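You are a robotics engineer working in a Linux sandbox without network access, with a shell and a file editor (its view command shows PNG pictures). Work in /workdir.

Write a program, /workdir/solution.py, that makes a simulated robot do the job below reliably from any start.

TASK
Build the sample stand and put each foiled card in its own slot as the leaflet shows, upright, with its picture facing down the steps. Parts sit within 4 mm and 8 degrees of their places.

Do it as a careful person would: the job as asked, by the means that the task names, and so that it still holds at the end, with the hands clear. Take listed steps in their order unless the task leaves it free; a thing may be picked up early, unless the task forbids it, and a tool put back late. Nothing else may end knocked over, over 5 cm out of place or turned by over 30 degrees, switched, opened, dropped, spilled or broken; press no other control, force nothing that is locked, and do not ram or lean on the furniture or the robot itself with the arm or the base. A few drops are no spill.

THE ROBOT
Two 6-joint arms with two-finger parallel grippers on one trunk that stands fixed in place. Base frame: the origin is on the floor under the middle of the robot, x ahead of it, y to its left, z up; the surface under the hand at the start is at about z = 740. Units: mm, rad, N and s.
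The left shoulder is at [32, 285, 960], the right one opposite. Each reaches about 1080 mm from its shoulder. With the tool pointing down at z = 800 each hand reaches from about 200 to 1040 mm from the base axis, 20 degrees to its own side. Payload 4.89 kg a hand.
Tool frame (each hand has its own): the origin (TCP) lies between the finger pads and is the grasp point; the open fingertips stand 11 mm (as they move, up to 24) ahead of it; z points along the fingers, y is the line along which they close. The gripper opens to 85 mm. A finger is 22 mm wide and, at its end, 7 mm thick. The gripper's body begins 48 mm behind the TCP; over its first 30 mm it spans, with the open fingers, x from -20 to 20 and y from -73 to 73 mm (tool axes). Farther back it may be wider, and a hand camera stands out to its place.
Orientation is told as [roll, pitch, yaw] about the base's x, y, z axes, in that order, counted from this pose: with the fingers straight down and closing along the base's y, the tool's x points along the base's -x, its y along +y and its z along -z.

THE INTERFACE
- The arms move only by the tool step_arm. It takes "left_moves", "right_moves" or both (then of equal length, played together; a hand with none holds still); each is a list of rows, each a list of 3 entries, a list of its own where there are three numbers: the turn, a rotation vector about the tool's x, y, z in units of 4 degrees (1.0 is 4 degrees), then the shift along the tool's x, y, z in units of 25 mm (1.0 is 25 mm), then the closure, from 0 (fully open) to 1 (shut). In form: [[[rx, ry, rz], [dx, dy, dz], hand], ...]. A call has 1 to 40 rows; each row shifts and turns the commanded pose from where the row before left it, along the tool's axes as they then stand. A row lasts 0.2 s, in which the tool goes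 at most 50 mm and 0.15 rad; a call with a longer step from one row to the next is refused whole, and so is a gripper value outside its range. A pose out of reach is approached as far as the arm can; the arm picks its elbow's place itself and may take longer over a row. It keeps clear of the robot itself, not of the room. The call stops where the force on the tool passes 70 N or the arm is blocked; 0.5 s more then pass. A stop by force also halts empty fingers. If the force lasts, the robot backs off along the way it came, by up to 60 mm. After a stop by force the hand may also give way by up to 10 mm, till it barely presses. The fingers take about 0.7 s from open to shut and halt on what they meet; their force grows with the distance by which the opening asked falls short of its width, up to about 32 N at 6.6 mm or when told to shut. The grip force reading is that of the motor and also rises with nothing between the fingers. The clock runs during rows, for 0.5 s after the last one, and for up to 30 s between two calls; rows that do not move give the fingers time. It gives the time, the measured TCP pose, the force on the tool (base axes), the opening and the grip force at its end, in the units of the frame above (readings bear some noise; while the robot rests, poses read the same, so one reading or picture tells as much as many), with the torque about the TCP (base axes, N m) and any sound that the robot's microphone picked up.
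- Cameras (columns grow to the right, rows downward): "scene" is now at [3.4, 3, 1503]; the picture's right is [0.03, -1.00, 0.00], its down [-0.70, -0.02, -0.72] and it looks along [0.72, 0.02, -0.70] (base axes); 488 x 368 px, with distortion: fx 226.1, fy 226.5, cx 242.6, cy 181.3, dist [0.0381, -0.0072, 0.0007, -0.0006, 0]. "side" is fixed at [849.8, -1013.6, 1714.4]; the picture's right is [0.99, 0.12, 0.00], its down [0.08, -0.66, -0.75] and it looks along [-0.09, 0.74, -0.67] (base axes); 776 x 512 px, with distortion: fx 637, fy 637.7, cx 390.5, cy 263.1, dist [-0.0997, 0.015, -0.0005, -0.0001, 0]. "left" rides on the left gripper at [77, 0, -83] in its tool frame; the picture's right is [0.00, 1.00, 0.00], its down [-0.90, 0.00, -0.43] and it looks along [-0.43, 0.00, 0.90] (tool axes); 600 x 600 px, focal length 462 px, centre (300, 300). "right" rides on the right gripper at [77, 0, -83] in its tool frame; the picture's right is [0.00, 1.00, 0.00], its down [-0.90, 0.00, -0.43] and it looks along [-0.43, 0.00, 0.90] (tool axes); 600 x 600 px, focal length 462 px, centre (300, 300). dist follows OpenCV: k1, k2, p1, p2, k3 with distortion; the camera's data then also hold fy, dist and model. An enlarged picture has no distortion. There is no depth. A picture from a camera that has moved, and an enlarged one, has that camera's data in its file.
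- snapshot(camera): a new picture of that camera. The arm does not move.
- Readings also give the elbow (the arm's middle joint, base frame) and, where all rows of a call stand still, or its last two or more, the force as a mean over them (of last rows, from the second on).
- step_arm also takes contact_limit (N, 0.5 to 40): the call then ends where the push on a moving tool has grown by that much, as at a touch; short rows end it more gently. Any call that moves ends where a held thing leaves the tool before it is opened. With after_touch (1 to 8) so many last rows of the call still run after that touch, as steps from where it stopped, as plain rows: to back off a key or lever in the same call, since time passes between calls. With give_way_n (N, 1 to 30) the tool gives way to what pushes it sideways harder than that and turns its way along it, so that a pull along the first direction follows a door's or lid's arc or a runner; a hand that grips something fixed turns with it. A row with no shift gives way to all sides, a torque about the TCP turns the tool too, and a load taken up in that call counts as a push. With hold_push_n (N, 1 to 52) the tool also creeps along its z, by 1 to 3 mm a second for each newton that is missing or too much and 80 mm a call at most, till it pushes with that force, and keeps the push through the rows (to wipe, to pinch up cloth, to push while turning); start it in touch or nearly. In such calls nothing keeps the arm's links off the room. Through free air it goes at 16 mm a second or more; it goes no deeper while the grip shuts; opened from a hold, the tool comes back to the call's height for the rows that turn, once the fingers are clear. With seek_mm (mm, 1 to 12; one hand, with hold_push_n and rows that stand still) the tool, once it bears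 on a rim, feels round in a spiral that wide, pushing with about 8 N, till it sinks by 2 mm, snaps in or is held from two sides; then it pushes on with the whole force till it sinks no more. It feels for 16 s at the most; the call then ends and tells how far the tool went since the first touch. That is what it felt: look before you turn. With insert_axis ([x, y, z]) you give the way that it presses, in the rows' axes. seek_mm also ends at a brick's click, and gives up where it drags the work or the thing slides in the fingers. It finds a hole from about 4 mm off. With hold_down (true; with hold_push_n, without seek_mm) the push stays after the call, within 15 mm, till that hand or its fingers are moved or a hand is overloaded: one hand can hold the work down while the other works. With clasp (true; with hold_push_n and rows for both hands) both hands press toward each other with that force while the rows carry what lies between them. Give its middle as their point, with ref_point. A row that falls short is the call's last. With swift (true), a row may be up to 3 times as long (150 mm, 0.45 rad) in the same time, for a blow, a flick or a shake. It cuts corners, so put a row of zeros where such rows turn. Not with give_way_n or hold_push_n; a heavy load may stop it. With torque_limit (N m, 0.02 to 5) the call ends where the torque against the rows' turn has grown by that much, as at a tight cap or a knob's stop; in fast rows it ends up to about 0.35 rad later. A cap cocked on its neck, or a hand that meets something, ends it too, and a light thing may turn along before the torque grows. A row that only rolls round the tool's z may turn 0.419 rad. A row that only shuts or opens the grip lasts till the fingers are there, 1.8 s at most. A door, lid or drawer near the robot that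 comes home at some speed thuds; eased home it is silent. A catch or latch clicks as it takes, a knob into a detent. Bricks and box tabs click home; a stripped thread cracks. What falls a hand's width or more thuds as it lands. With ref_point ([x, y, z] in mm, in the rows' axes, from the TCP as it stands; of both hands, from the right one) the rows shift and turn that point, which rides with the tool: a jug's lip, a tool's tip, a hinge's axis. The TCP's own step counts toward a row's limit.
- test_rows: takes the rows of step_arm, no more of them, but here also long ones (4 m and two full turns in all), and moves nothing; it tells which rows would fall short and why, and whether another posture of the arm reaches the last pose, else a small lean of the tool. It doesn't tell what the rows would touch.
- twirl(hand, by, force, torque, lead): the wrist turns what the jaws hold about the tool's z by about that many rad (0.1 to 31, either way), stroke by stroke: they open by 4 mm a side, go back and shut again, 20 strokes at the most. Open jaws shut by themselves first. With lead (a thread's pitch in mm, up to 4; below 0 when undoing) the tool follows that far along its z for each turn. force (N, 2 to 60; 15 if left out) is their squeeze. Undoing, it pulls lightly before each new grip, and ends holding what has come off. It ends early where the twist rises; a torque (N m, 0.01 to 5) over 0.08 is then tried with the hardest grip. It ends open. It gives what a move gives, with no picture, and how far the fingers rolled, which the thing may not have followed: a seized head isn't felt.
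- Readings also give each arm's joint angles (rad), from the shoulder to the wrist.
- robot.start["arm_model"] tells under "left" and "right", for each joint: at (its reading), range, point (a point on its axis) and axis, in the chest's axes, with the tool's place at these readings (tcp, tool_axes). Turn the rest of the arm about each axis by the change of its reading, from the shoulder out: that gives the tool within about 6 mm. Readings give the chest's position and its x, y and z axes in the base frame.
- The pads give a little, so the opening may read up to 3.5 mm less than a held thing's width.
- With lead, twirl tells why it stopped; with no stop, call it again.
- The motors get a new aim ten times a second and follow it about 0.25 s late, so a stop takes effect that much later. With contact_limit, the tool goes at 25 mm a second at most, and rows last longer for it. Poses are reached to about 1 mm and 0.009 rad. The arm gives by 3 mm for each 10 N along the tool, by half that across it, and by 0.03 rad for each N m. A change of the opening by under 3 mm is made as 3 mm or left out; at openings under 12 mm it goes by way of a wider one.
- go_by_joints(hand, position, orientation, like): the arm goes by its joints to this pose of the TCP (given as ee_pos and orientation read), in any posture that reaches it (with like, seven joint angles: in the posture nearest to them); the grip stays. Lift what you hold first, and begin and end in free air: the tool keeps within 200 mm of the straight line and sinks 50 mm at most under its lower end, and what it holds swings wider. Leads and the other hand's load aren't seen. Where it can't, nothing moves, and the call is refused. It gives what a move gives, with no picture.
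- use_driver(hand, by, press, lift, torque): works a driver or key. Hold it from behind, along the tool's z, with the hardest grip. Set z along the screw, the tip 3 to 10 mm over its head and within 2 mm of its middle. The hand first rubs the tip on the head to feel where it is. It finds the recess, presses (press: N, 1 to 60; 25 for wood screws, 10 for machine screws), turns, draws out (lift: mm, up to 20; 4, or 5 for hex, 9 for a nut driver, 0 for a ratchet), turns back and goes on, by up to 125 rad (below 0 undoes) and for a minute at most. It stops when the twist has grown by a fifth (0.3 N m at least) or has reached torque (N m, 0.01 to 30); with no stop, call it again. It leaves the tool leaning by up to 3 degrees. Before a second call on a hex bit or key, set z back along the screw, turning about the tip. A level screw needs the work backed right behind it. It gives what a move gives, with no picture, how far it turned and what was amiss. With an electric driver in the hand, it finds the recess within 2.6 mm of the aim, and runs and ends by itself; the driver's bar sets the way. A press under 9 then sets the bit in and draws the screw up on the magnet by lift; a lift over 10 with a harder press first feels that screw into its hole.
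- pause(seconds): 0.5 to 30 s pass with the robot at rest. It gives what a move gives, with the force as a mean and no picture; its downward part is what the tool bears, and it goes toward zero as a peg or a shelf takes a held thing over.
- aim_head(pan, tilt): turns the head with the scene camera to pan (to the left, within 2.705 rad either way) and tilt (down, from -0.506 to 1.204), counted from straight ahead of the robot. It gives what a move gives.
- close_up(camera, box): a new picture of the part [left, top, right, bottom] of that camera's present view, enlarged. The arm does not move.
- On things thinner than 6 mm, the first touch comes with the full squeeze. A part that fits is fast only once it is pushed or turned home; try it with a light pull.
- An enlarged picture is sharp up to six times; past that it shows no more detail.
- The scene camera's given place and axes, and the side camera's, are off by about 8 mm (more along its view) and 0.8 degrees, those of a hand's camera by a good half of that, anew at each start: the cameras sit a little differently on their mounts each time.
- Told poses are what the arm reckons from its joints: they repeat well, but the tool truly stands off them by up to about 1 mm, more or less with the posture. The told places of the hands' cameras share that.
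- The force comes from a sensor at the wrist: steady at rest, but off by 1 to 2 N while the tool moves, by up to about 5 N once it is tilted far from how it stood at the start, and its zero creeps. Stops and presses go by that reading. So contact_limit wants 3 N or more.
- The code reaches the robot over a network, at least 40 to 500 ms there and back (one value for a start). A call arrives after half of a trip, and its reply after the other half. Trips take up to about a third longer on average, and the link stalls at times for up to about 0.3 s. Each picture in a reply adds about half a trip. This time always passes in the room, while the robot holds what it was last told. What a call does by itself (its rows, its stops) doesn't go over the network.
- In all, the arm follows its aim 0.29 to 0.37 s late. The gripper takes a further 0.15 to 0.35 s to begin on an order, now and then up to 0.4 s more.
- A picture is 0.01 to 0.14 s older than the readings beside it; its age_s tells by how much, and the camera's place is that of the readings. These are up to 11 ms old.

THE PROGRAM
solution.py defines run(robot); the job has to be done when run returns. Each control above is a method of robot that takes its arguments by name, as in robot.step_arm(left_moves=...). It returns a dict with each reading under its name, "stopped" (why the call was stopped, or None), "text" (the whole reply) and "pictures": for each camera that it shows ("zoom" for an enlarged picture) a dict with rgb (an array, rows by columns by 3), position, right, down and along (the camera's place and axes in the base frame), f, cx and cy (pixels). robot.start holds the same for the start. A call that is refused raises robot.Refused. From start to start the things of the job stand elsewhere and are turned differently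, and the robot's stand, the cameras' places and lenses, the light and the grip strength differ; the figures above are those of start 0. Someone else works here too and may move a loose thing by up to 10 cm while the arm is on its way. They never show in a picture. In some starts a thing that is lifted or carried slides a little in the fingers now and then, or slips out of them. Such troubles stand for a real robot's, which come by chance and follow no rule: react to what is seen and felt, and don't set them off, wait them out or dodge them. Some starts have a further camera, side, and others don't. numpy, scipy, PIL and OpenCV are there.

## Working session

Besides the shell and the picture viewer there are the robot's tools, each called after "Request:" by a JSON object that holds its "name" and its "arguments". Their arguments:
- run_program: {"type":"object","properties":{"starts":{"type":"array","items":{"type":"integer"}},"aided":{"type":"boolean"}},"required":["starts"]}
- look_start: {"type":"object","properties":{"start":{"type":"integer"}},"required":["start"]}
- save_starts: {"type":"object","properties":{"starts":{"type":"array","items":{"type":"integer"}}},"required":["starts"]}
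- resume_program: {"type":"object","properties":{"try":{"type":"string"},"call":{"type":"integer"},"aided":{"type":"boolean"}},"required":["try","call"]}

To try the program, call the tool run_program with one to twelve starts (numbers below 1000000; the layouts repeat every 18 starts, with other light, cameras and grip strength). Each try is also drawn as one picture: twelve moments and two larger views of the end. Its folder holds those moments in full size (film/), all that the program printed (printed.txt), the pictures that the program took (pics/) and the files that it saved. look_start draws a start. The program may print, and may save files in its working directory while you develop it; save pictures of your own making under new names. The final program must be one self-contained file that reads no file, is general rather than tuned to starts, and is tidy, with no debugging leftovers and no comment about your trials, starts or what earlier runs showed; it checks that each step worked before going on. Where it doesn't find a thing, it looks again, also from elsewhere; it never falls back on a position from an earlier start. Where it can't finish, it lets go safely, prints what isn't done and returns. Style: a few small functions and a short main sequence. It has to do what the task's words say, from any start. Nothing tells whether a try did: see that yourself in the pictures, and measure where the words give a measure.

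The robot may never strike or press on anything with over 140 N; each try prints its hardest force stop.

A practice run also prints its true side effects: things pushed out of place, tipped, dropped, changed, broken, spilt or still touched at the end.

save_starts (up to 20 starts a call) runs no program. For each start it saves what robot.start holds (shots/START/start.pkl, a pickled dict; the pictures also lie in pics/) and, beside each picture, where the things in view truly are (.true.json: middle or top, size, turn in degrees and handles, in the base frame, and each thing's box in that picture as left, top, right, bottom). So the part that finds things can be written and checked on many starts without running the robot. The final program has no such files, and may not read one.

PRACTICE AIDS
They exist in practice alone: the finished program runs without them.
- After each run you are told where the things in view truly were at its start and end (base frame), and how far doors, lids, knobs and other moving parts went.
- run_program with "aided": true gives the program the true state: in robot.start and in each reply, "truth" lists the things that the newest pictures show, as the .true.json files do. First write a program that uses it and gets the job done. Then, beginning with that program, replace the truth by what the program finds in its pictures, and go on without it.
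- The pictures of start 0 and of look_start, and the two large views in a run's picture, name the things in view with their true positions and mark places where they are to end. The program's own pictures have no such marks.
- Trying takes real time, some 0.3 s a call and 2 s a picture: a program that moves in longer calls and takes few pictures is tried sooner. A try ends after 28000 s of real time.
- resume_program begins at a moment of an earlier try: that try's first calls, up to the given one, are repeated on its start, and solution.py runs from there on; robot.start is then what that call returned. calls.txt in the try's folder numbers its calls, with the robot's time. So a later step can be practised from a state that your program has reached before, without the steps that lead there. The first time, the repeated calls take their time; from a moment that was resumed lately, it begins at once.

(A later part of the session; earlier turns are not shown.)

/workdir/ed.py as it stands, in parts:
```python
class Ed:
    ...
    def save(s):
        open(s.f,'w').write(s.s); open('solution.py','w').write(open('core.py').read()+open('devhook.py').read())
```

```bash
cd /workdir && sed -n 420,880p core.py
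```

```text
        found.append((score, yaw, (warp @ (*at, 1))[::-1] * CELL + GRID[0, 0]))
    score, yaw, place = max(found, key=lambda each: each[0])
    if score < 0.3:
        raise Trouble(f"the {shape.name} is not in sight")
    return Thing(shape, shift(*place, z) @ turn(z=yaw))


def find_board_and_plinth(view):
    """The board is the warm patch on the table, the plinth the grey one on the board."""
    rgb = sample(view.rgb, view.project(np.dstack([GRID, np.full(GRID.shape[:2], TABLE_Z + 20)])))
    rgb = cv2.GaussianBlur(rgb, (0, 0), 1.5)
    warm, green = warmth(rgb), rgb[..., 1]
    grey = np.median(warm[green > 60])
    wood = (warm > grey + 0.14) & (green > 50)
    pale = (warm < grey + 0.06) & (green > 0.55 * np.median(green[wood]))
    return [slab(wood, BOARD, TABLE_Z), slab(pale, PLINTH, TABLE_Z + 12)]


# Warmth, rosiness and brightness as tones() measures them, counted from those of the board.
TONES = {"wood": (-0.1, 0.36, -0.35), "black": (-0.37, 0.28, -0.45), "blue": (-1.0, 0.44, -0.28), "cream": (-0.23, 0.08, 0)}


def tones(rgb):
    return np.log(rgb + 8.0) @ np.array([[1, 2, 0], [0, -4, 0.35], [-1, 2, 0]])


def evidence(view, things, colour):
    """A coarse picture of the known things' distance, and of whether a pixel has this colour (1) or theirs (-1)."""
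    rays = view.rays()
    seen = tones(cv2.medianBlur(view.rgb.astype(np.uint8), 5)[1::3, 1::3]).reshape(-1, 3)
    depths = entries(view.camera[:3, 3], rays.reshape(-1, 3), view.blockers(things))
    front = np.where(np.isfinite(depths.min(0)), depths.argmin(0), -1)
    usual, sought = seen.copy(), np.median(seen[(front == 0) | (front == 1)], axis=0) + TONES[colour]
    for solid in np.unique(front):
        usual[front == solid] = np.median(seen[front == solid], axis=0)
    votes = np.clip((np.minimum(norm(seen - usual, axis=1), 0.4) - norm(seen - sought, axis=1)) / 0.15, -1, 1)
    votes *= np.clip(norm(usual - sought, axis=1) / 0.1 - 1.5, 0, 1) * np.where(front < 0, 0.25, 1)
    return np.c_[np.minimum(depths.min(0), 2000), votes].reshape(*rays.shape[:2], 2).astype(np.float32)


def votes_for(view, picture, points):
    """The evidence at points that nothing known hides."""
    depth, votes = np.moveaxis(sample(picture, (view.project(points) - 1) / 3), -1, 0)
    return votes * ((points - view.camera[:3, 3]) @ view.camera[:3, 2] < depth + 5)


def coverage(pictures, shape, centres, spins):
    """For each of these poses of a shape, the evidence summed over its outlines in all views."""
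    axes, total = spins.as_matrix(), 0
    points = centres[:, None] + shape.filling() @ axes.swapaxes(1, 2)
    for view, picture in pictures.items():
        sight = centres - view.camera[:3, 3]
        area = abs(sight[:, None] @ axes)[:, 0] @ (1 / shape.size) / norm(sight, axis=1)
        total += area * votes_for(view, picture, points).mean(1)
    return total


def proposals(views, things, shape, colour):
    """Distinct poses, best first, in which a shape covers its colour in the views; they are bred from random ones."""
    pictures, brood = {view: evidence(view, things, colour) for view in views}, 40
    places = apply(things[0].pose, CHANCE.uniform((-190, -390, 5), (190, 390, 180), (500, 400, 3)))
    votes = np.array([votes_for(view, picture, places) for view, picture in pictures.items()])
    support = np.minimum(votes, 2 * votes).sum(0)
    places = places.reshape(-1, 3)[np.argsort(-support.ravel())]
    centres = places[np.sort(np.unique(places[:9000] // 25, axis=0, return_index=True)[1])[:120]]
    spins = Rotation.random(len(centres), CHANCE)
    for scale in (90, 45, *np.geomspace(25, 1.2, 26)):
        steps, turns = CHANCE.normal(0, 1, (2, len(centres), brood, 3)) * np.reshape((min(scale, 15), scale), (2, 1, 1, 1))
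        turns[:, 1:7] += np.vstack([90 * np.eye(3), 180 * np.eye(3)])
        steps[:, 0] = turns[:, 0] = 0
        spins = spins[np.arange(len(centres)).repeat(brood)] * Rotation.from_rotvec(turns.reshape(-1, 3), degrees=True)
        centres = (centres[:, None] + steps).reshape(-1, 3)
        scores = coverage(pictures, shape, centres, spins)
        best = scores.reshape(-1, brood).argmax(1) + np.arange(0, len(scores), brood)
        best = best[np.argsort(-scores[best])][:max(25, int(0.9 * len(best)))]
        centres, spins = centres[best], spins[best]
    return [shift(*centre) @ turn(*spins[k].as_rotvec(degrees=True)) @ shift(*-shape.middle)
            for k, centre in enumerate(centres) if (norm(centres[:k] - centre, axis=1) > 7).all()]


def face(views, thing, things, points):
    """The colours at points on a thing's face, from the view that shows it best, and which of them it shows."""
    points, faces = apply(thing.pose, points), []
    for view in views:
        pixels = view.project(points)
        seen = ~hidden(points.reshape(-1, 3), view.camera[:3, 3], view.blockers(things)).reshape(points.shape[:2])
        size = cv2.contourArea(pixels[[0, 0, -1, -1], [0, -1, -1, 0]].astype(np.float32))
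        seen &= view.contains(pixels) & (size > 0.3 * seen.size)
        faces.append((seen.mean() ** 6 * size, sample(view.rgb, pixels) / np.percentile(view.rgb[..., 1], 70), seen))
    return max(faces, key=lambda each: each[0])[1:]


def agreement(values, pattern, seen):
    """Above 0 where what is seen of a face follows a pattern, below 0 where it does not."""
    if seen.mean() < 0.3 or np.ptp(pattern[seen] * 1) * np.ptp(values[seen]) == 0:
        return 0
    return (np.corrcoef(values[seen], pattern[seen])[0, 1] - 0.3) * seen.mean()


def likeness(views, card, things):
    """How well a card's face agrees with each colour, and with each motif over its underline."""
    x, z = np.meshgrid(np.arange(23, -24, -1), np.arange(71, 12, -1))
    colours, seen = face(views, card, things, np.stack([x, np.full(x.shape, 1.2), z], -1))
    foil = norm(colours - median_filter(colours, (21, 21, 1), mode="nearest"), axis=2)
    foil = gaussian_filter(np.minimum(foil, np.percentile(foil[seen | ~seen.any()], 93)), 1.2)
    radius, rise, line = np.hypot(x, z - 49.5), abs(z - 49.5), (abs(z - 19.5) < 2) & (abs(x) < 21)
    motifs = {"wreath": abs(radius - 14.5) < 3,
              "star": (radius < 6) | ((radius < 17) & (np.minimum(abs(x), rise) < 1.5)),
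              "flower": (np.hypot(x, z - 57) < 8) | ((abs(x) < 9) & (abs(z - 35 - abs(x) / 2) < 2.5))}
    paper = np.median(colours[seen | ~seen.any()], axis=0)
    scores, blue = {name: agreement(foil, mask | line, seen) for name, mask in motifs.items()}, -3 * warmth(paper)
    return {**scores, "blue": blue, "cream": paper[0] - blue / 2, "black": 0.7 - paper[2] - blue / 2}


def marks(views, part, things):
    """How well the views bear out a card's motif, or a rail's slots, on the side where they should be."""
    if part.shape is CARD:
        return likeness(views, part, things)[part.label[1]]
    x, y = np.meshgrid(np.arange(-90, 91, 2), np.arange(-7, 8))
    colours, seen = face(views, part, things, np.stack([x, y, np.full(x.shape, 18.2)], -1))
    return agreement(-colours.sum(2), abs(y) < 2, seen)


def turn_to_marks(views, part, things):
    """Of the poses with the same outline, gives a card or a rail the one that its marks speak for."""
    options = []
    for flip in FLIPS[part.shape]:
        twin = Thing(part.shape, part.pose @ shift(*part.shape.middle) @ flip @ shift(*-part.shape.middle))
        twin.label = part.label
        options.append((marks(views, twin, things) + 0.03 * twin.pose[2, 2] - 0.02 * twin.pose[0, 2], twin.pose))
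    part.pose = max(options, key=lambda option: option[0])[1]


def label_cards(views, cards, labels, things):
    """Shares the labels out among the cards so that they agree best with the faces."""
    scores = [likeness(views, card, things) for card in cards]
    table = [[score[colour] + score[motif] for colour, motif in labels] for score in scores]
    for i, j in zip(*linear_sum_assignment(np.reshape(table, (len(cards), len(labels))), maximize=True)):
        cards[i].label = labels[j]


# ---------------------------------------------------------------- the robot

class Hand:
    """One arm with its gripper and camera."""

    def __init__(self, start, name):
        self.name, self.side = name, 1 if name == "left" else -1
        self.shoulder = np.add(start["arm_model"][name]["point"][0], start["chest position"])
        self.mount = Thing(None, HAND_CAMERA)
        self.home = shift(560, self.side * 430, TABLE_Z + 290) @ DOWN
        self.closure = 0.0
        self.read(start)

    def read(self, reply):
        self.pose = shift(*reply[self.name + "_ee_pos"])
        self.pose[:3, :3] = Rotation.from_euler("xyz", reply[self.name + "_orientation"]).as_matrix() @ DOWN[:3, :3]
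        self.opening = max(0.0, reply[self.name + "_gripper_width"])

    def posture(self, pose):
        """The reach that is left at a pose, and the angle of the last joint there."""
        wrist = pose[:3, 3] - 242 * pose[:3, 2] - self.shoulder
        bearing = np.radians(heading(wrist)) + self.side * np.arcsin(127 / max(norm(wrist[:2]), 127))
        axis = np.array([-np.sin(bearing), np.cos(bearing), 0])
        link = np.cross(pose[:3, 2], axis)
        link /= norm(link)
        spare = 817 - norm(np.cross(wrist - 100 * link, axis))
        return spare, np.degrees(np.arctan2(pose[:3, 1] @ link, -pose[:3, 0] @ link))

    def spare(self, pose):
        """The reach that is left at a pose and a little above it; none if the last joint is near its stop."""
        spare, roll = self.posture(pose)
        return min(spare, self.posture(shift(z=LIFT) @ pose)[0]) if abs(roll) < 165 else 0

    def strain(self, pose):
        """The cost of working at a pose near the end of the arm's reach; endless if the wrist would lie too low."""
        spare = self.spare(pose) if pose[2, 2] < -0.64 else 0
        return max(0, 40 - spare) ** 2 / 30 if spare > 5 else np.inf

    def drawn_in(self, pose, margin=15):
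        """The pose, moved toward the shoulder as far as it takes to reach it."""
        inward = self.shoulder[:2] - pose[:2, 3]
        for _ in range(60):
            if self.posture(pose)[0] > margin:
                break
            pose = shift(*5 * inward / norm(inward)) @ pose
        return pose

    def rows(self, poses, stride):
        """step_arm rows that lead from the present pose through the given ones."""
        rows, now = [], self.pose
        for goal in poses:
            spin, way = spin_of(inv(now) @ goal), goal[:3, 3] - now[:3, 3]
            count = int(max(norm(way) / stride, norm(spin) / 8)) + 1
            for _ in range(count):
                rows.append([(spin / count / 4).tolist(), (way @ now[:3, :3] / count / 25).tolist(), self.closure])
                now = shift(*way / count) @ now @ turn(*spin / count)
        return rows


class Bench:
    """The robot and what it knows of the things on the table."""

    def __init__(self, robot):
        self.robot = robot
        self.left, self.right = self.hands = [Hand(robot.start, name) for name in ("left", "right")]
        self.head = np.eye(4)   # how the head's camera stands off its told pose
        self.board = self.plinth = None
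        self.things = []
        self.built = {}   # the parts in the stand, by their place
        self.focus = np.array([800, 0])   # where a part was last handled or found
        self.surveyed = False

    def other(self, hand):
        return self.right if hand is self.left else self.left

    def loose(self, *shapes):
        return [t for t in self.things if t.shape in shapes and t not in self.built.values()]

    def todo(self):
        return [place for place in PLACES if place not in self.built]

    def step(self, hand, rows, **options):
        """Plays rows and returns why they were stopped, if they were."""
        for first in range(0, len(rows), 40):
            reply = self.robot.step_arm(**{hand.name + "_moves": rows[first:first + 40]}, **options)
            for each in self.hands:
                each.read(reply)
            if reply["stopped"]:
                return reply["stopped"]
        return None

    def move(self, hand, *poses, stride=40):
        stopped = self.step(hand, hand.rows(poses, stride) + [[[0, 0, 0], [0, 0, 0], hand.closure]])
        if stopped:
            raise Trouble(f"the {hand.name} hand was stopped: {stopped}")

    def feel(self, hand, pose, stride):
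        """Goes toward a pose in short rows until it touches something; returns the distance left."""
        self.step(hand, hand.rows([pose], stride), contact_limit=TOUCH)
        return apart(hand.pose, pose)[0]

    def seek(self, hand):
        """Presses the held part lightly on a rim and feels round until it sinks in."""
        self.step(hand, [[[0, 0, 0], [0, 0, 0], hand.closure]] * 3, hold_push_n=8, seek_mm=1.5,
                  insert_axis=(-hand.pose[2, :3]).tolist())

    def grip(self, hand, opening):
        hand.closure = float(np.clip(1 - opening / 85, 0, 1))
        self.step(hand, [[[0, 0, 0], [0, 0, 0], hand.closure]] * 2)

    def look(self, hand):
        return View(self.robot.snapshot(camera=hand.name)["pictures"][hand.name], hand.pose, hand.mount, self.hands)

    def watch(self, point, width):
        """An enlarged picture from the head of a field about this wide round a point."""
        scene = self.robot.start["pictures"]["scene"]
        camera = shift(*scene["position"])
        camera[:3, :3] = Rotation.from_matrix(np.c_[scene["right"], scene["down"], scene["along"]]).as_matrix()
        view = View(scene, camera, Thing(None, self.head), self.hands)
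        size = np.array(scene["rgb"].shape[1::-1])
        field = size * np.clip(width / norm(point - camera[:3, 3]) * view.focal / size[0], 1 / 6, 1)
        corner = np.clip(view.project(point) - field / 2, 0, size - field)
        reply = self.robot.close_up(camera="scene", box=np.rint([*corner, *corner + field]).astype(int).tolist())
        return View(reply["pictures"]["zoom"], camera, view.mount, self.hands)

    def obstacles(self, skip, hands=()):
        placed = [(t.world(), t.shape.boxes) for t in self.things if t not in skip]
        return solids(placed + [(hand.pose, gripper_boxes(hand.opening)) for hand in hands] + [(np.eye(4), TABLE)])


# ---------------------------------------------------------------- moving about

def paths(hand, start, goal):
    """Ways between two poses, lowest first: up, across while turning about the vertical, and down."""
    swing = (heading(goal[:2, 1]) - heading(start[:2, 1]) + 180) % 360 - 180
    tilt = spin_of(inv(start) @ turn(z=-swing) @ goal)
    wanted = hand.posture(start)[1] - hand.posture(goal)[1]
    swing = min((swing - 360, swing, swing + 360), key=lambda s: abs(s - wanted))
    for rise, bow in itertools.product((0, 20, 45, 75, 110), (0, 1, -1)):
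        height = max(start[2, 3], goal[2, 3]) + rise
        count = int(max(norm(goal[:2, 3] - start[:2, 3]) / 30, abs(swing) / 7.5, norm(tilt) / 7.5)) + 1
        path = []
        for t in np.linspace(0, 1, count + 1):
            share = np.clip((t * (1 + abs(bow)) - (bow < 0), t * (1 + abs(bow)) - (bow > 0)), 0, 1)
            pose = turn(z=swing * t) @ start @ turn(*tilt * t)
            pose[:3, 3] = *start[:2, 3] + share * (goal[:2, 3] - start[:2, 3]), height
            path.append(hand.drawn_in(pose, min(12, hand.posture(start)[0] - 1, hand.posture(goal)[0] - 1)))
        yield path + [goal]


def free(path, load, obstacles, margin):
    """Whether boxes that ride with the tool keep off the obstacles all along a path."""
    for a, b in zip(path, path[1:]):
        for t in np.linspace(1, 0, int(norm(b[:3, 3] - a[:3, 3]) / 20) + 1, endpoint=False):
            tool = shift(*(t - 1) * (b[:3, 3] - a[:3, 3])) @ b
            if gap(solids([(tool @ pose, boxes) for pose, boxes in load]), obstacles) < margin:
                return False
    return True


def route(hand, start, goal, load, obstacles, sag=0):
    """The first way that keeps clear, or as clear as its own ends are, with room for the load to sag on the way across."""
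    ends = min(gap(solids([(end @ pose, boxes) for pose, boxes in load]), obstacles) for end in (start, goal))
    for path in paths(hand, start, goal):
        across = [shift(z=-sag) @ pose for pose in path[:-1]]
        if (all(abs(hand.posture(pose)[1]) < 173 for pose in path) and free(across[:1] + across, load, obstacles, 12)
                and all(free(leg, load, obstacles, min(ends - 1, 4)) for leg in ([start, path[0]], path[-2:]))):
            return path
    return None


def travel(bench, hand, goal, opening=None, sag=0):
    """Takes a hand to a pose through free air, setting empty fingers to an opening on the way."""
    held = [t for t in bench.things if t.holder is hand]
    load = gripper(hand.opening, opening or hand.opening) + [(t.pose, t.shape.boxes) for t in held]
    path = route(hand, hand.pose, goal, load, bench.obstacles(held, [bench.other(hand)]), sag)
    if path is None:
        raise Trouble(f"no free way for the {hand.name} hand")
    if opening:
        hand.closure = max(0.0, 1 - opening / 85)
    bench.move(hand, *path)


def park(bench, *hands):
    for hand in hands:
        if apart(hand.pose, hand.home)[0] > 20:
            travel(bench, hand, hand.home)


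def visit(bench, hand, base, stations):
    """Views from stations given as (x, y, z, yaw, lean) from a base, with the other hand out of the way."""
    park(bench, bench.other(hand))
    views = []
    for x, y, z, yaw, lean in stations:
        travel(bench, hand, hand.drawn_in(base @ shift(x, y, z) @ turn(z=yaw) @ turn(y=-lean) @ DOWN, 25), 85)
        views.append(bench.look(hand))
    return views


# ---------------------------------------------------------------- the stand

def supports(bench, place):
    """The things that the part at a place goes into; None for one that is not in the stand yet."""
    shape, index = place[:2]
    if shape is CHEEK:
        return [bench.plinth]
    return [bench.built.get(under) for under in ([(CHEEK, 1), (CHEEK, -1)] if shape is RAIL else [(RAIL, index)])]


def seat(bench, place):
    """The pose of the part at a place, from where its supports were last seen."""
    (shape, index), under = place[:2], [thing.pose for thing in supports(bench, place)]
    if shape is CHEEK:
        return shift(*apply(under[0], (0, index * PEG_SPAN, 18 - GROOVE))) @ turn(z=heading(under[0][:2, 0]))
    if shape is CARD:
        ends = sorted(apply(under[0], [(-1, 0, 18), (1, 0, 18)]), key=lambda end: -end @ bench.plinth.pose[:3, 1])
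        along = (1 - place[2]) * SLOT_PITCH
    else:
        ends, along = [apply(pose, (STEPS[index][0], 0, STEPS[index][1])) for pose in under], 0
    return shift(*np.mean(ends, 0)) @ turn(z=heading(ends[0] - ends[1])) @ shift(along, 0, -SLOT * (shape is CARD))


def seated(bench, place, part):
    """Whether a part sits in its place; a rail may do so either way round."""
    middle = shift(*part.shape.middle)
    error = inv(seat(bench, place) @ middle) @ part.pose @ middle
    angle = min(norm(spin_of(error @ turn(z=yaw))) for yaw in (0, 180 * (part.shape is RAIL)))
    return (abs(error[:3, 3]) < (3, 5.5, 3)).all() and angle < 7


def wanted(place):
    return LEAFLET[place[1]][place[2]] if place[0] is CARD else None


def describe(place):
    if place[0] is CHEEK:
        return "left cheek" if place[1] > 0 else "right cheek"
    return " ".join([*(wanted(place) or ()), place[0].name, f"of step {place[1] + 1}"])


# ---------------------------------------------------------------- the survey

SURE = 0.73                             # the share of its edges that leaves no doubt about a find
MARKED = 0.08                           # the least by which marks() bears out a part's face
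LYING = (8, 8, 0.5, 0.2, 0.2, 5)        # doubts along and about a thing's axes, for fit()
TUMBLED = (6, 6, 6, 8, 8, 8)
STANDING = (1.5, 1.5, 0.5, 0.4, 0.3, 0.5)
SLOTTED = (2, 2, 0.5, 1, 0.5, 1)
HELD = {CHEEK: (0.02, 0.1, 3, 0.2, 0.02, 0.1), RAIL: (3, 0.1, 3, 0.2, 3, 0.1), CARD: (3, 0.1, 3, 0.2, 3, 0.1)}
HEAD = (0.5, 0.5, 0.5, 0.15, 0.15, 0.05)
LEFT_STATIONS = [(-60, 200, 290, 0, -15), (-130, 310, 260, 0, 0)]   # over the board's half where the wood lies
LENGTHWISE = [shift(x) for x in (0, -13, 13)]   # starting poses for search()
SLID = [shift(x, 0, -z) for z in range(0, 56, 8) for x in (0, -9, 9)[:3 if z < 10 else 1]] + [turn(y=-8), turn(y=8)]


def calibrate(bench, hand):
    """Looks at the plinth from three sides to find how the hand's camera really sits."""
    side = hand.side
    views = visit(bench, hand, bench.plinth.pose, [(-50, side * 120, 220, -side * 90, 0),
                                                   (-130, side * 40, 230, 0, 0), (-50, side * 40, 200, side * 90, -10)])
    plinth, pads = bench.plinth, Thing(OPEN_PADS, np.eye(4), hand)
    board = inv(plinth.pose) @ bench.board.pose
    hand.mount.pose = HAND_CAMERA
    loose = {plinth: (30, 30, 0.01, 0.02, 0.02, 4), hand.mount: (4, 4, 6, 0.6, 0.6, 0.6)}
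    search(views, [plinth], loose, around(24), (20, 12, 6, 3))
    search(views, [plinth], loose, around(7), (6, 3, 1.5, 0))
    loose = {plinth: (3, 3, 1, 0.02, 0.02, 1), hand.mount: (2, 2, 2, 0.4, 0.4, 0.4)}
    if min(fit(views, [plinth, pads], loose, [pads], (4, 2, 1, 0)).values()) < 0.65:
        raise Trouble("the plinth was not recognised")
    bench.board.pose = plinth.pose @ board
    return views


def upright(bench, pose):
    """The pose of a part that stands level on the board at this place."""
    return shift(*pose[:2, 3], bench.board.pose[2, 3] + 12.5) @ turn(z=heading(pose[:2, 0]))


def level(bench, part):
    distance, angle = apart(part.pose, upright(bench, part.pose))
    return distance < 3 and angle < 4


def identify(bench, views, shape, label, pose):
    """The part that fits the views best near a proposed pose, and its share."""
    part, rolls = Thing(shape, pose), [turn(x=a) for a in (0, 30, 60)]
    part.label, part.pivot, things = label, shift(*shape.middle), bench.things + [part]
    share = search(views, things, {part: TUMBLED}, rolls if shape is RAIL else rolls[:1], (12, 5, 2, 0))
    if share > 0.25:
        if shape is not CHEEK:
            turn_to_marks(views, part, things)
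        share = search(views, things, {part: TUMBLED}, LENGTHWISE)
    part.pivot = np.eye(4)
    if level(bench, part):
        part.pose = upright(bench, part.pose)
        share = fit(views, things, {part: LYING})[part]
    return part, min(share, SURE) if shape is CARD and marks(views, part, things) < MARKED else share


def overlaps(part, things):
    return any(gap(solids([(part.pose, part.shape.boxes)]), solids([(t.pose, t.shape.boxes)])) < -5 for t in things)


def lacking(bench):
    """The shape and the label of each part that is not known to be anywhere."""
    needed = Counter((place[0], wanted(place)) for place in PLACES)
    return list((needed - Counter((t.shape, t.label) for t in bench.things)).elements())


def find_part(bench, views, shape, label, least):
    """Adds the best find of a part of this kind to the known things, if the views bear out this share of it."""
    best = None
    for pose in proposals(views, bench.things, shape, label[0] if label else "wood")[:6]:
        part, share = identify(bench, views, shape, label, pose)
        if share > least and not overlaps(part, [t for t in bench.things if t.shape is shape]):
            best, least = part, share
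        if best and least > SURE:
            break
    if best:
        bench.things.append(best)
```

```bash
cd /workdir && sed -n 880,1334p core.py
```

```text
        bench.things.append(best)
        bench.focus = best.pose[:2, 3]


def find_lacking(bench, views):
    """Finds the parts that are plain to see first, since they help to tell what hides the others."""
    for least in (SURE, SURE, 0.55):
        for shape, label in lacking(bench)[::-1]:
            find_part(bench, views, shape, label, least)


def find_cards(bench, views):
    """Replaces the loose cards by those that stand in the slots of the rack or the stand, and tells them apart."""
    bench.things = [t for t in bench.things if t not in bench.loose(CARD)]
    places = [place for place in bench.todo() if place[0] is CARD]
    poses = [bench.board.pose @ shift(x, y, 12) @ turn(z=90) for x, y in RACK_SLOTS]
    cards = [Thing(CARD, pose) for pose in poses + [seat(bench, p) for p in places if all(supports(bench, p))]]
    shares = fit(views, bench.things + cards, dict.fromkeys(cards, SLOTTED))
    cards = [card for card in sorted(cards, key=shares.get, reverse=True) if shares[card] > 0.45][:len(places)]
    bench.things += cards
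    label_cards(views, cards, [wanted(place) for place in places], bench.things)


def overview(bench):
    return bench.watch(np.array([830, 0, TABLE_Z]), 1150)


def rack_views(bench):
    return visit(bench, bench.right, bench.board.pose, [(-20, -265, 220, 0, 0), (-130, -265, 210, 0, 0)])


def survey(bench):
    """Finds the board, the plinth and the parts, and how the cameras sit."""
    for hand in bench.hands:
        bench.move(hand, *next(paths(hand, hand.pose, hand.home)))
    whole = overview(bench)
    bench.board, bench.plinth = bench.things = find_board_and_plinth(whole)
    fit([whole], bench.things, dict.fromkeys(bench.things, (20, 20, 0.01, 0.01, 0.01, 4)), reaches=(25, 8, 3))
    left = calibrate(bench, bench.left)
    left += visit(bench, bench.left, bench.board.pose, LEFT_STATIONS)
    right, rack = calibrate(bench, bench.right), rack_views(bench)
    fit(left + right + rack, bench.things, {bench.board: (20, 20, 3, 0.05, 0.05, 3)}, reaches=(30, 8, 3, 0))
    find_cards(bench, rack)
    fit([whole], bench.things, {whole.mount: (8, 8, 8, 1, 1, 1)}, [bench.board, bench.plinth], (60, 15, 5))
    find_lacking(bench, left + right + [whole])
    fit([whole], bench.things, {whole.mount: (3, 3, 3, 0.3, 0.3, 0.3)}, bench.things)
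    bench.head, bench.surveyed = whole.mount.pose, True


def inspect(bench):
    """Looks at the stand from the front and strikes off the topmost parts that do not sit in their places."""
    views = visit(bench, bench.right, bench.plinth.pose, [(-150, -20, 250, 0, 25)])
    park(bench, *bench.hands)
    views.append(bench.watch(apply(bench.plinth.pose, (0, 0, 70)), 380))
    loose = {t: SLOTTED if t.shape is CARD else STANDING for t in (bench.plinth, *bench.built.values())}
    shares = fit(views, bench.things, {**loose, views[-1].mount: HEAD})
    bearing = [thing for place in bench.built for thing in supports(bench, place)]
    bench.built = {place: part for place, part in bench.built.items()
                   if part in bearing or shares[part] > 0.4 and seated(bench, place, part)}
    return views


def look_round(bench, point):
    """Views of a point on the table from several sides."""
    stations = [(*apply(turn(z=yaw), (-110, 0, 230)), yaw, 15) for yaw in (-100, 0, 100)] + [(0, 0, 230, 0, -15)]
    views = visit(bench, bench.left if point[1] > 0 else bench.right, shift(*point, TABLE_Z + 12), stations)
    park(bench, *bench.hands)
    return views + [bench.watch(np.r_[point, TABLE_Z + 40], 450)]


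def look_again(bench):
    """Checks the stand and the loose parts, and finds anew those that are not where they were."""
    views = inspect(bench)
    if any(place[0] is not CARD for place in bench.todo()):
        views += visit(bench, bench.left, bench.board.pose, LEFT_STATIONS + [(-40, 120, 280, -90, 0)])
    views += rack_views(bench) + look_round(bench, bench.focus) + [overview(bench)]
    shares = fit(views, bench.things, dict.fromkeys(bench.loose(CHEEK, RAIL, CARD), SLOTTED))
    bench.things = [t for t in bench.things if t not in shares or shares[t] > SEEN[t.shape] + 0.05]
    for part in bench.loose(RAIL, CARD):
        turn_to_marks(views, part, bench.things)
    find_lacking(bench, views)


# ---------------------------------------------------------------- choosing a grip

# For each shape its grips: how awkward it is, a frame whose y is the closing line, the places (x, z) in that frame
# that the fingertips may reach down to, the best first, and how far the tool may lean.
GRIPS = {CHEEK: [(0, turn(), [(10, 24)], 45), (100, turn(), [(10, 24), (48, 10), (48, 55), (-45, 10)], 180),
                 (100, shift(44) @ turn(z=90), [(-3, 58), (3, 58)], 180),
                 *((100, shift(z=28) @ turn(x=roll), [(-17, -3)], 45) for roll in (90, -90))],
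         RAIL: [(abs(roll), shift(z=9) @ turn(x=roll) @ shift(z=-9), [(x, 3) for x in (0, 30, -30, 60, -60, 100, -100)], 45)
                for roll in (0, 90, -90, 180)],
         CARD: [(0, turn(), [(0, z) for z in (19, 28, 38, 50, 58)], 180),
                (20, turn(), [(x, z) for z in (33, 8, 58) for x in (-18, 18)], 180)]}


def width(shape, hold):
    """How wide a shape is between the pads of a tool at this pose in its frame."""
    x, y, z = apply(inv(hold), shape.points).T
    return 2 * abs(y[(abs(x) < 11) & (z < 21)]).max(initial=shape.size.min() / 2)


def opening_for(shape, hold):
    return np.clip(width(shape, hold) + 9, 14, 85)


@functools.cache
def holds(shape, step=7.5):
    """Tool poses in a shape's frame that hold it by two flat sides, each with how awkward it is, the best first."""
    found = []
    for base, grip, places, most in GRIPS[shape]:
        for (x, z), lean, yaw in itertools.product(places, np.arange(-most, most + 1, step), (0, 180)):
            tips = grip @ shift(x, 0, z + 10 * abs(np.sin(np.radians(lean)))) @ turn(z=yaw) @ turn(y=-lean) @ DOWN
            hold = tips @ shift(z=-fingertip(min(width(shape, tips @ shift(z=-21)), 85)))
            if gap(solids([(hold, gripper_boxes(opening_for(shape, hold)))]), solids([(turn(), shape.boxes)])) > 1.5:
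                found.append((base + norm(np.subtract((x, z), places[0])) ** 2 / 150 + max(lean, -2 * lean) / 3, hold))
    return sorted(found, key=lambda each: each[0])


def resting(part):
    """The poses that a part may be gripped as: a rail may be reversed, and rolls square in the closing fingers."""
    if part.shape is not RAIL:
        return [(0, part.pose)]
    return [(2 * abs(roll), shift(z=abs(roll) / 3.3) @ part.pose @ turn(z=yaw) @ shift(z=9) @ turn(x=roll) @ shift(z=-9))
            for yaw in (0, 180) for roll in (0, 10, -10, 20, -20)]


def liftable(shape, pose, others):
    """Whether nothing lies on a part at this pose."""
    return all(gap(solids([(shift(z=z) @ pose, shape.boxes)]), others) > -2 for z in (14, 25, LIFT))


def room(shape, pose, tool, others):
    """Whether the fingers can open and close round a part at a pose without meeting anything else."""
    hold = inv(pose) @ tool
    return free([tool, tool], gripper(width(shape, hold), opening_for(shape, hold)), others, 1)


def can_set(shape, goal, hand, hold, others):
    return hand.strain(goal @ hold) < np.inf and room(shape, goal, goal @ hold, others)


def picks(bench, part, goal=None):
    """The hand, the hold and the tool's pose for each way to grip a part and take it to a goal, the easiest first."""
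    options, poses, others = [], resting(part), bench.obstacles([part])
    for (cost, hold), hand in itertools.product(holds(part.shape), bench.hands):
        at_goal = 0 if goal is None else hand.strain(goal @ hold)
        for extra, pose in poses if at_goal < np.inf else ():
            options.append((cost + extra + max(at_goal, hand.strain(pose @ hold)), hand, hold, pose @ hold))
    for cost, hand, hold, tool in sorted((option for option in options if option[0] < np.inf), key=lambda each: each[0]):
        load = gripper(width(part.shape, hold)) + [(inv(hold), part.shape.boxes)]
        if room(part.shape, part.pose, tool, others) and (goal is None or (
                can_set(part.shape, goal, hand, hold, others)
                and route(hand, shift(z=LIFT) @ tool, shift(z=LIFT) @ goal @ hold, load, others, SAG[part.shape]))):
            yield cost, hand, hold, tool


def meeting(bench, shape, first, second):
    """A pose of a part in front of the stand at which the two hands can have these holds on it at once, if any."""
    if first[0] is second[0] or abs(first[1][:3, 2] @ second[1][:3, 2]) > 0.51:
        return None
    left, right = (dict([first[:2], second[:2]])[hand] for hand in bench.hands)
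    if gap(*(solids([(hold, gripper_boxes(opening_for(shape, hold)))]) for hold in (left, right))) < 3:
        return None
    between = frame((left + right)[:3, 3] / 2, (right - left)[:3, 2], -(left + right)[:3, 2])
    for yaw in (0, 30, -30):
        pose = shift(bench.plinth.pose[0, 3] - 120, 0, TABLE_Z + 230) @ turn(z=yaw) @ inv(between)
        if min(bench.left.spare(pose @ left), bench.right.spare(pose @ right)) > 30:
            return pose
    return None


def relay(bench, part, starts, goal):
    """The shortest chain of hands and holds from one of the starts, through hand-overs, to one that suits a goal."""
    shape, others, chains = part.shape, bench.obstacles([part]), [[start] for start in starts]
    ends = [(hand, hold) for _, hold in holds(shape) for hand in bench.hands if can_set(shape, goal, hand, hold, others)]
    for _ in range(3):
        for end, chain in itertools.product(ends, chains):
            if meeting(bench, shape, chain[-1], end) is not None:
                return chain + [end]
        longer = [next((chain + [(hand, hold)] for chain in chains if meeting(bench, shape, chain[-1], (hand, hold)) is not None), None)
                  for _, hold in holds(shape, 45) for hand in bench.hands]
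        chains = [chain for chain in longer if chain][:40]
    return None


def free_spots(bench, part):
    """Places on the board with room to set a part down."""
    others = solids([(t.pose, t.shape.boxes) for t in bench.things if t not in (part, bench.board)])
    for margin, y, yaw, x in itertools.product((22, 12), (220, 270, 170, 330, 245, 195, 295), (0, 60, 120), (-20, 30, -80, 80)):
        spot = shift(x, y, 12) @ turn(z=yaw)
        if ((abs(apply(spot, part.shape.points)[:, :2]) < BOARD.size[:2] / 2).all()
                and gap(solids([(bench.board.pose @ spot, part.shape.boxes)]), others) > margin):
            yield bench.board.pose @ spot


# ---------------------------------------------------------------- picking and placing

def holding(hand, shape, hold):
    return -1.5 < hand.opening - width(shape, hold) < 3


def grasp(bench, part, hand, hold, tool):
    """Brings the open fingers round a part and shuts them on it."""
    bench.move(hand, tool @ shift(z=-APPROACH[part.shape]), stride=15)
    if bench.feel(hand, tool, 3) > 3.5:
        raise Trouble(f"the fingers met something beside the {part.shape.name}")
    bench.grip(hand, 0)
    if not holding(hand, part.shape, hold):
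        raise Trouble(f"the {part.shape.name} is not in the grip")
    error = inv(hand.pose) @ tool
    part.pose = part.grasped = shift(*error[:3, 3] * (1, 0, 1)) @ turn(y=spin_of(error)[1]) @ inv(hold)
    part.holder = hand


def pick(bench, part, hand, hold, tool):
    """Looks at a part from close by, grips it and lifts it."""
    park(bench, bench.other(hand))
    relative, bench.focus = inv(part.pose) @ tool, part.pose[:2, 3]
    travel(bench, hand, hand.drawn_in(tool @ shift(z=-APPROACH[part.shape] - 30), 5), opening_for(part.shape, relative))
    views = [bench.look(hand)]
    if (search(views, bench.things, {part: LYING}, LENGTHWISE) if level(bench, part) and part.shape is not CARD
            else fit(views, bench.things, {part: SLOTTED}, reaches=(1.5, 0))[part]) < SEEN[part.shape]:
        raise Trouble(f"the {part.shape.name} is not where it was")
    grasp(bench, part, hand, hold, part.pose @ relative)
    part.origin = part.world()
    bench.move(hand, shift(z=LIFT) @ hand.pose, stride=8)


def glance(bench, hand, part):
    return [bench.look(hand), bench.watch(part.world()[:3, 3], 330)]


def find_in_fingers(bench, part, views):
    """Finds how far a held part has slid or turned since it was gripped; tells whether it is seen there."""
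    hand, part.pose = part.holder, part.grasped
    if not holding(hand, part.shape, inv(part.grasped)):
        raise Trouble(f"the {part.shape.name} has left the fingers")
    part.pivot = inv(part.world()) @ frame(apply(hand.pose, (0, 0, 14)), hand.pose[:3, 1], (0, 0, 1))
    if search(views, bench.things, {part: np.multiply(HELD[part.shape], (1, 0.1) * 3)}, SLID, (8, 3, 0)) > SEEN_HELD[part.shape]:
        return True
    part.pose = part.grasped
    return False


def hand_over(bench, part, taker, hold):
    """Passes a held part to the other hand, unless it has slid too far for that hold."""
    giver, back = part.holder, shift(z=-APPROACH[part.shape] - 30)
    pose = meeting(bench, part.shape, (giver, inv(part.pose)), (taker, hold))
    travel(bench, giver, pose @ inv(part.pose))
    travel(bench, taker, pose @ hold @ back, opening_for(part.shape, hold))
    if not find_in_fingers(bench, part, [bench.look(taker)] + glance(bench, giver, part)):
        raise Trouble(f"the {part.shape.name} is not seen in the fingers")
    if meeting(bench, part.shape, (giver, inv(part.pose)), (taker, hold)) is not None:
        grasp(bench, part, taker, hold, part.world() @ hold)
        bench.grip(giver, giver.opening + 12)
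        bench.move(giver, giver.pose @ back, stride=12)
    park(bench, bench.other(part.holder))


def pass_on(bench, part, goal):
    """Passes a held part from hand to hand until one holds it so that it can be set at a goal."""
    for _ in range(6):
        now = part.holder, inv(part.pose)
        if can_set(part.shape, goal, *now, bench.obstacles([part])):
            return
        chain = relay(bench, part, [now], goal)
        if not chain:
            break
        hand_over(bench, part, *chain[1])
    raise Trouble(f"the {part.shape.name} cannot be turned upright")


def fetch(bench, part, goals):
    """Gets a part into a hand that can set it at one of the goals, and returns that goal; None if there is no way."""
    for goal in goals:
        for way in picks(bench, part, goal):
            pick(bench, part, *way[1:])
            return goal
    starts = [way[1:] for way in itertools.islice(picks(bench, part), 30)]
    for goal in goals if starts else ():
        chain = relay(bench, part, starts, goal)
        if chain:
            pick(bench, part, *chain[0])
            pass_on(bench, part, goal)
            return goal
    return None


def measure(bench, hand, part, place, earlier):
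    """Fits the held part and its supports to new views and to the hand's earlier ones; returns the hand's views."""
    views = earlier + glance(bench, hand, part)
    stand = {**dict.fromkeys(supports(bench, place), STANDING), views[-1].mount: HEAD}
    fit(views, bench.things, stand, reaches=(6, 2.5, 1))
    if not earlier and not find_in_fingers(bench, part, views):
        raise Trouble(f"the {part.shape.name} is not seen in the fingers")
    fit(views, bench.things, {part: HELD[part.shape], **stand}, reaches=(0.7, 0) if part.shape is CARD else (2, 0.7, 0))
    views[-2].outdated = part
    return views[:-1]


def nudged(hand, part, goal):
    """The tool's pose, whole millimetres and half degrees away as the arm moves, that sets the part best over a goal."""
    feet = [(x * min(part.shape.size[0] / 2, PEG_SPAN), 0, 0) for x in (-1, 1)]
    needed = np.rint(2 * spin_of(goal @ inv(part.world()))) / 2
    options = []
    for extra in itertools.product((0, -0.5, 0.5), repeat=3):
        tool = shift(*hand.pose[:3, 3]) @ turn(*needed + extra) @ shift(*-hand.pose[:3, 3]) @ hand.pose
        misses = apply(goal, feet) - apply(tool @ part.pose, feet)
        way = np.rint(misses.mean(0))
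        options.append((abs(misses - way)[:, :2].max() + 0.2 * apart(tool @ part.pose, goal)[1], shift(*way) @ tool))
    return min(options, key=lambda option: option[0])[1]


def lower(bench, hand, part, goal):
    """Lowers the held part from just over its place; tells whether it went in rather than landing on the rim."""
    for height in (6, 4, 2):
        bench.feel(hand, nudged(hand, part, shift(z=DEPTH[part.shape] + height) @ goal), 4)

    def sink(height, stride):
        return bench.feel(hand, shift(z=goal[2, 3] + height - part.world()[2, 3]) @ hand.pose, stride)

    if sink(DEPTH[part.shape] - 3, 0.5) < 1.6 and sink(-1, 0.8) < 3.5:
        return True
    if part.shape is CHEEK:
        bench.seek(hand)
    return part.shape is CHEEK and sink(-1, 0.8) < 3.5


def insert(bench, hand, part, place):
    """Measures and lowers until the held part is in its place, aiming a little to each side in later attempts."""
    def above(height):
        return shift(z=DEPTH[part.shape] + height) @ seat(bench, place) @ inv(part.pose)

    for aside in ((0, 0), (0, 0), (0, 0.6), (0, -0.6), (0.8, 0), (-0.8, 0)):
        back, sag = above(0)[:2, 0], SAG[part.shape]
        travel(bench, hand, hand.drawn_in(shift(*40 * back / norm(back)) @ above(40 + sag / 2), 5), sag=sag)
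        views = measure(bench, hand, part, place, [])
        travel(bench, hand, above(22))
        bench.feel(hand, above(8), 4)
        measure(bench, hand, part, place, views)
        if lower(bench, hand, part, seat(bench, place) @ shift(*aside)):
            return
        bench.move(hand, shift(z=25) @ hand.pose, stride=5)
    raise Trouble(f"the {part.shape.name} does not go into its place")


def let_go(bench, hand, part):
    opening = opening_for(part.shape, inv(part.grasped))
    part.pose, part.holder, part.pivot = part.world(), None, np.eye(4)
    bench.grip(hand, opening)
    bench.move(hand, hand.drawn_in(shift(z=65) @ hand.pose, 5), stride=12)


def set_down(bench, part, spot):
    """Lowers a held part at a spot until it touches, and lets go."""
    hand = part.holder
    travel(bench, hand, shift(z=LIFT + 15) @ spot @ inv(part.pose), sag=SAG[part.shape])
    find_in_fingers(bench, part, glance(bench, hand, part))
    for height in (22, 18, 15):
        bench.feel(hand, nudged(hand, part, shift(z=height) @ spot), 4)
    bench.feel(hand, shift(z=-24) @ hand.pose, 0.8)
    let_go(bench, hand, part)
    part.pose, bench.focus = spot, spot[:2, 3]


def put_away(bench, part):
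    """Sets a held part down where it was picked up or, if the hand cannot, as it hangs on a free part of the board."""
    spot = part.origin
    if not can_set(part.shape, spot, part.holder, inv(part.pose), bench.obstacles([part])):
        points = apply(part.world(), part.shape.points)
        place = next(free_spots(bench, part), spot)[:3, 3]
        spot = shift(*place - (*points.mean(0)[:2], points[:, 2].min())) @ part.world()
    set_down(bench, part, spot)


def seat_part(bench, part, place):
    """Puts a held part into its place, lets go and checks that it sits there."""
    hand = part.holder
    insert(bench, hand, part, place)
    let_go(bench, hand, part)
    views, bench.focus = glance(bench, hand, part), part.pose[:2, 3]
    loose = {**dict.fromkeys([part] + supports(bench, place), STANDING), views[-1].mount: HEAD}
    if fit(views, bench.things, loose, reaches=(2.5, 1, 0))[part] < 0.4 or not seated(bench, place, part):
        raise Trouble(f"the {describe(place)} does not sit right")
    if part.shape is not CHEEK and marks(views, part, bench.things) < MARKED:
        raise Trouble(f"the {describe(place)} does not show the right side")
    bench.built[place] = part


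def fill(bench, place):
    """Takes the right part to a place; tells whether there was a way. Wood that lies badly is first set down better."""
    parts, goal = [part for part in bench.loose(place[0]) if part.label == wanted(place)], seat(bench, place)
    for part in sorted(parts, key=lambda each: (level(bench, each), each.pose[0, 3])):
        if seated(bench, place, part):
            bench.built[place] = part
            return True
        if not all(liftable(part.shape, pose, bench.obstacles([part])) for pose in (part.pose, goal)):
            continue
        if part.shape is not CARD and not (level(bench, part) and next(picks(bench, part, goal), [np.inf])[0] < 45):
            spot = fetch(bench, part, list(itertools.islice(free_spots(bench, part), 8)))
            if spot is not None:
                set_down(bench, part, spot)
        if fetch(bench, part, [goal]) is not None:
            seat_part(bench, part, place)
            return True
    return False


def retreat(bench):
    """Frees both hands and parks them."""
    for part in [t for t in bench.things if t.holder and not holding(t.holder, t.shape, inv(t.grasped))]:
        bench.focus = part.world()[:2, 3]
        part.pose, part.holder, part.pivot = part.origin, None, np.eye(4)
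    held = [t for t in bench.things if t.holder]
    for hand in bench.hands:
        if not any(t.holder is hand for t in held) and apart(hand.pose, hand.home)[0] > 20:
            if hand.closure == 1:
                bench.grip(hand, hand.opening + 10)
            bench.move(hand, hand.drawn_in(hand.pose @ shift(z=-70), 5), stride=12)
            park(bench, hand)
    for part in held:
        bench.move(part.holder, part.holder.drawn_in(shift(z=LIFT) @ part.holder.pose, 5), stride=8)
        put_away(bench, part)
    park(bench, *bench.hands)


def build(bench):
    """Fills the places in the leaflet's order, as far as the parts can be had, and checks the finished stand."""
    (look_again if bench.surveyed else survey)(bench)
    while todo := bench.todo():
        if not any(fill(bench, place) for place in todo if place[0] is todo[0][0]):
            raise Trouble(f"the {describe(todo[0])} is not in sight or out of reach")
    inspect(bench)
    if bench.todo():
        raise Trouble(f"the {describe(bench.todo()[0])} is not in its place")


def run(robot):
    bench, setbacks = Bench(robot), []
    while setbacks.count(len(bench.built)) < 4 and len(setbacks) < 15:
        try:
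            if setbacks:
                retreat(bench)
            build(bench)
            print("The stand is built and all nine cards are in their slots.")
            return
        except (Trouble, robot.Refused) as trouble:
            print(f"Setback: {trouble}.")
            setbacks.append(len(bench.built))
    try:
        retreat(bench)
    except (Trouble, robot.Refused) as trouble:
        print(f"The hands are not clear: {trouble}.")
    print("Not done:", ", ".join(describe(place) for place in bench.todo()))
```

```bash
cd /workdir && python3 -c "from ed import Ed; Ed().save()" && cat brief.py && python3 -c "
for s in (3014,3020,3017,3008,3016,3018,3019,3023,3011): print(s, s%18)" && grep -c Setback runs/022*/printed.txt runs/023*/printed.txt; grep Setback runs/022*/printed.txt runs/023*/printed.txt
```

```text
import sys,re
for run in sys.argv[1:]:
    L=open('runs/'+run+'/printed.txt').read().splitlines();out=[]
    for l in L:
        if l.startswith('PLAN'):
            m=re.search(r'PLAN (\w+).*(left|right) tool z \[(.*?)\]',l)
            out.append('|%s:%s'%(m[1][:2],m[2][0]) if m else '|none')
        elif re.search(r'search\(2 views\) \w+\*',l):
            m=re.search(r'#(\d+).*\* (\S+) d=(.*)',l);d=list(map(float,m[3].split()))
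            out.append(m[2][1:]+('(#%s %.0f,%.0f,%.0f)'%(m[1],d[0],d[2],d[4]) if max(map(abs,d))>2.5 else ''))
        elif 'Setback' in l or 'Traceback' in l or 'thud' in l or 'Not done' in l: out.append('\n  !!'+l[:130]+'\n')
        elif 'SEATED' in l and 'False' in l: out.append('\n  '+l+'\n')
        elif 'is built' in l: out.append('DONE')
    print('==',run,' '.join(out))
3014 8
3020 14
3017 11
3008 2
3016 10
3018 12
3019 13
3023 17
3011 5
runs/022_start2019/printed.txt:0
runs/023_start2021/printed.txt:0
```

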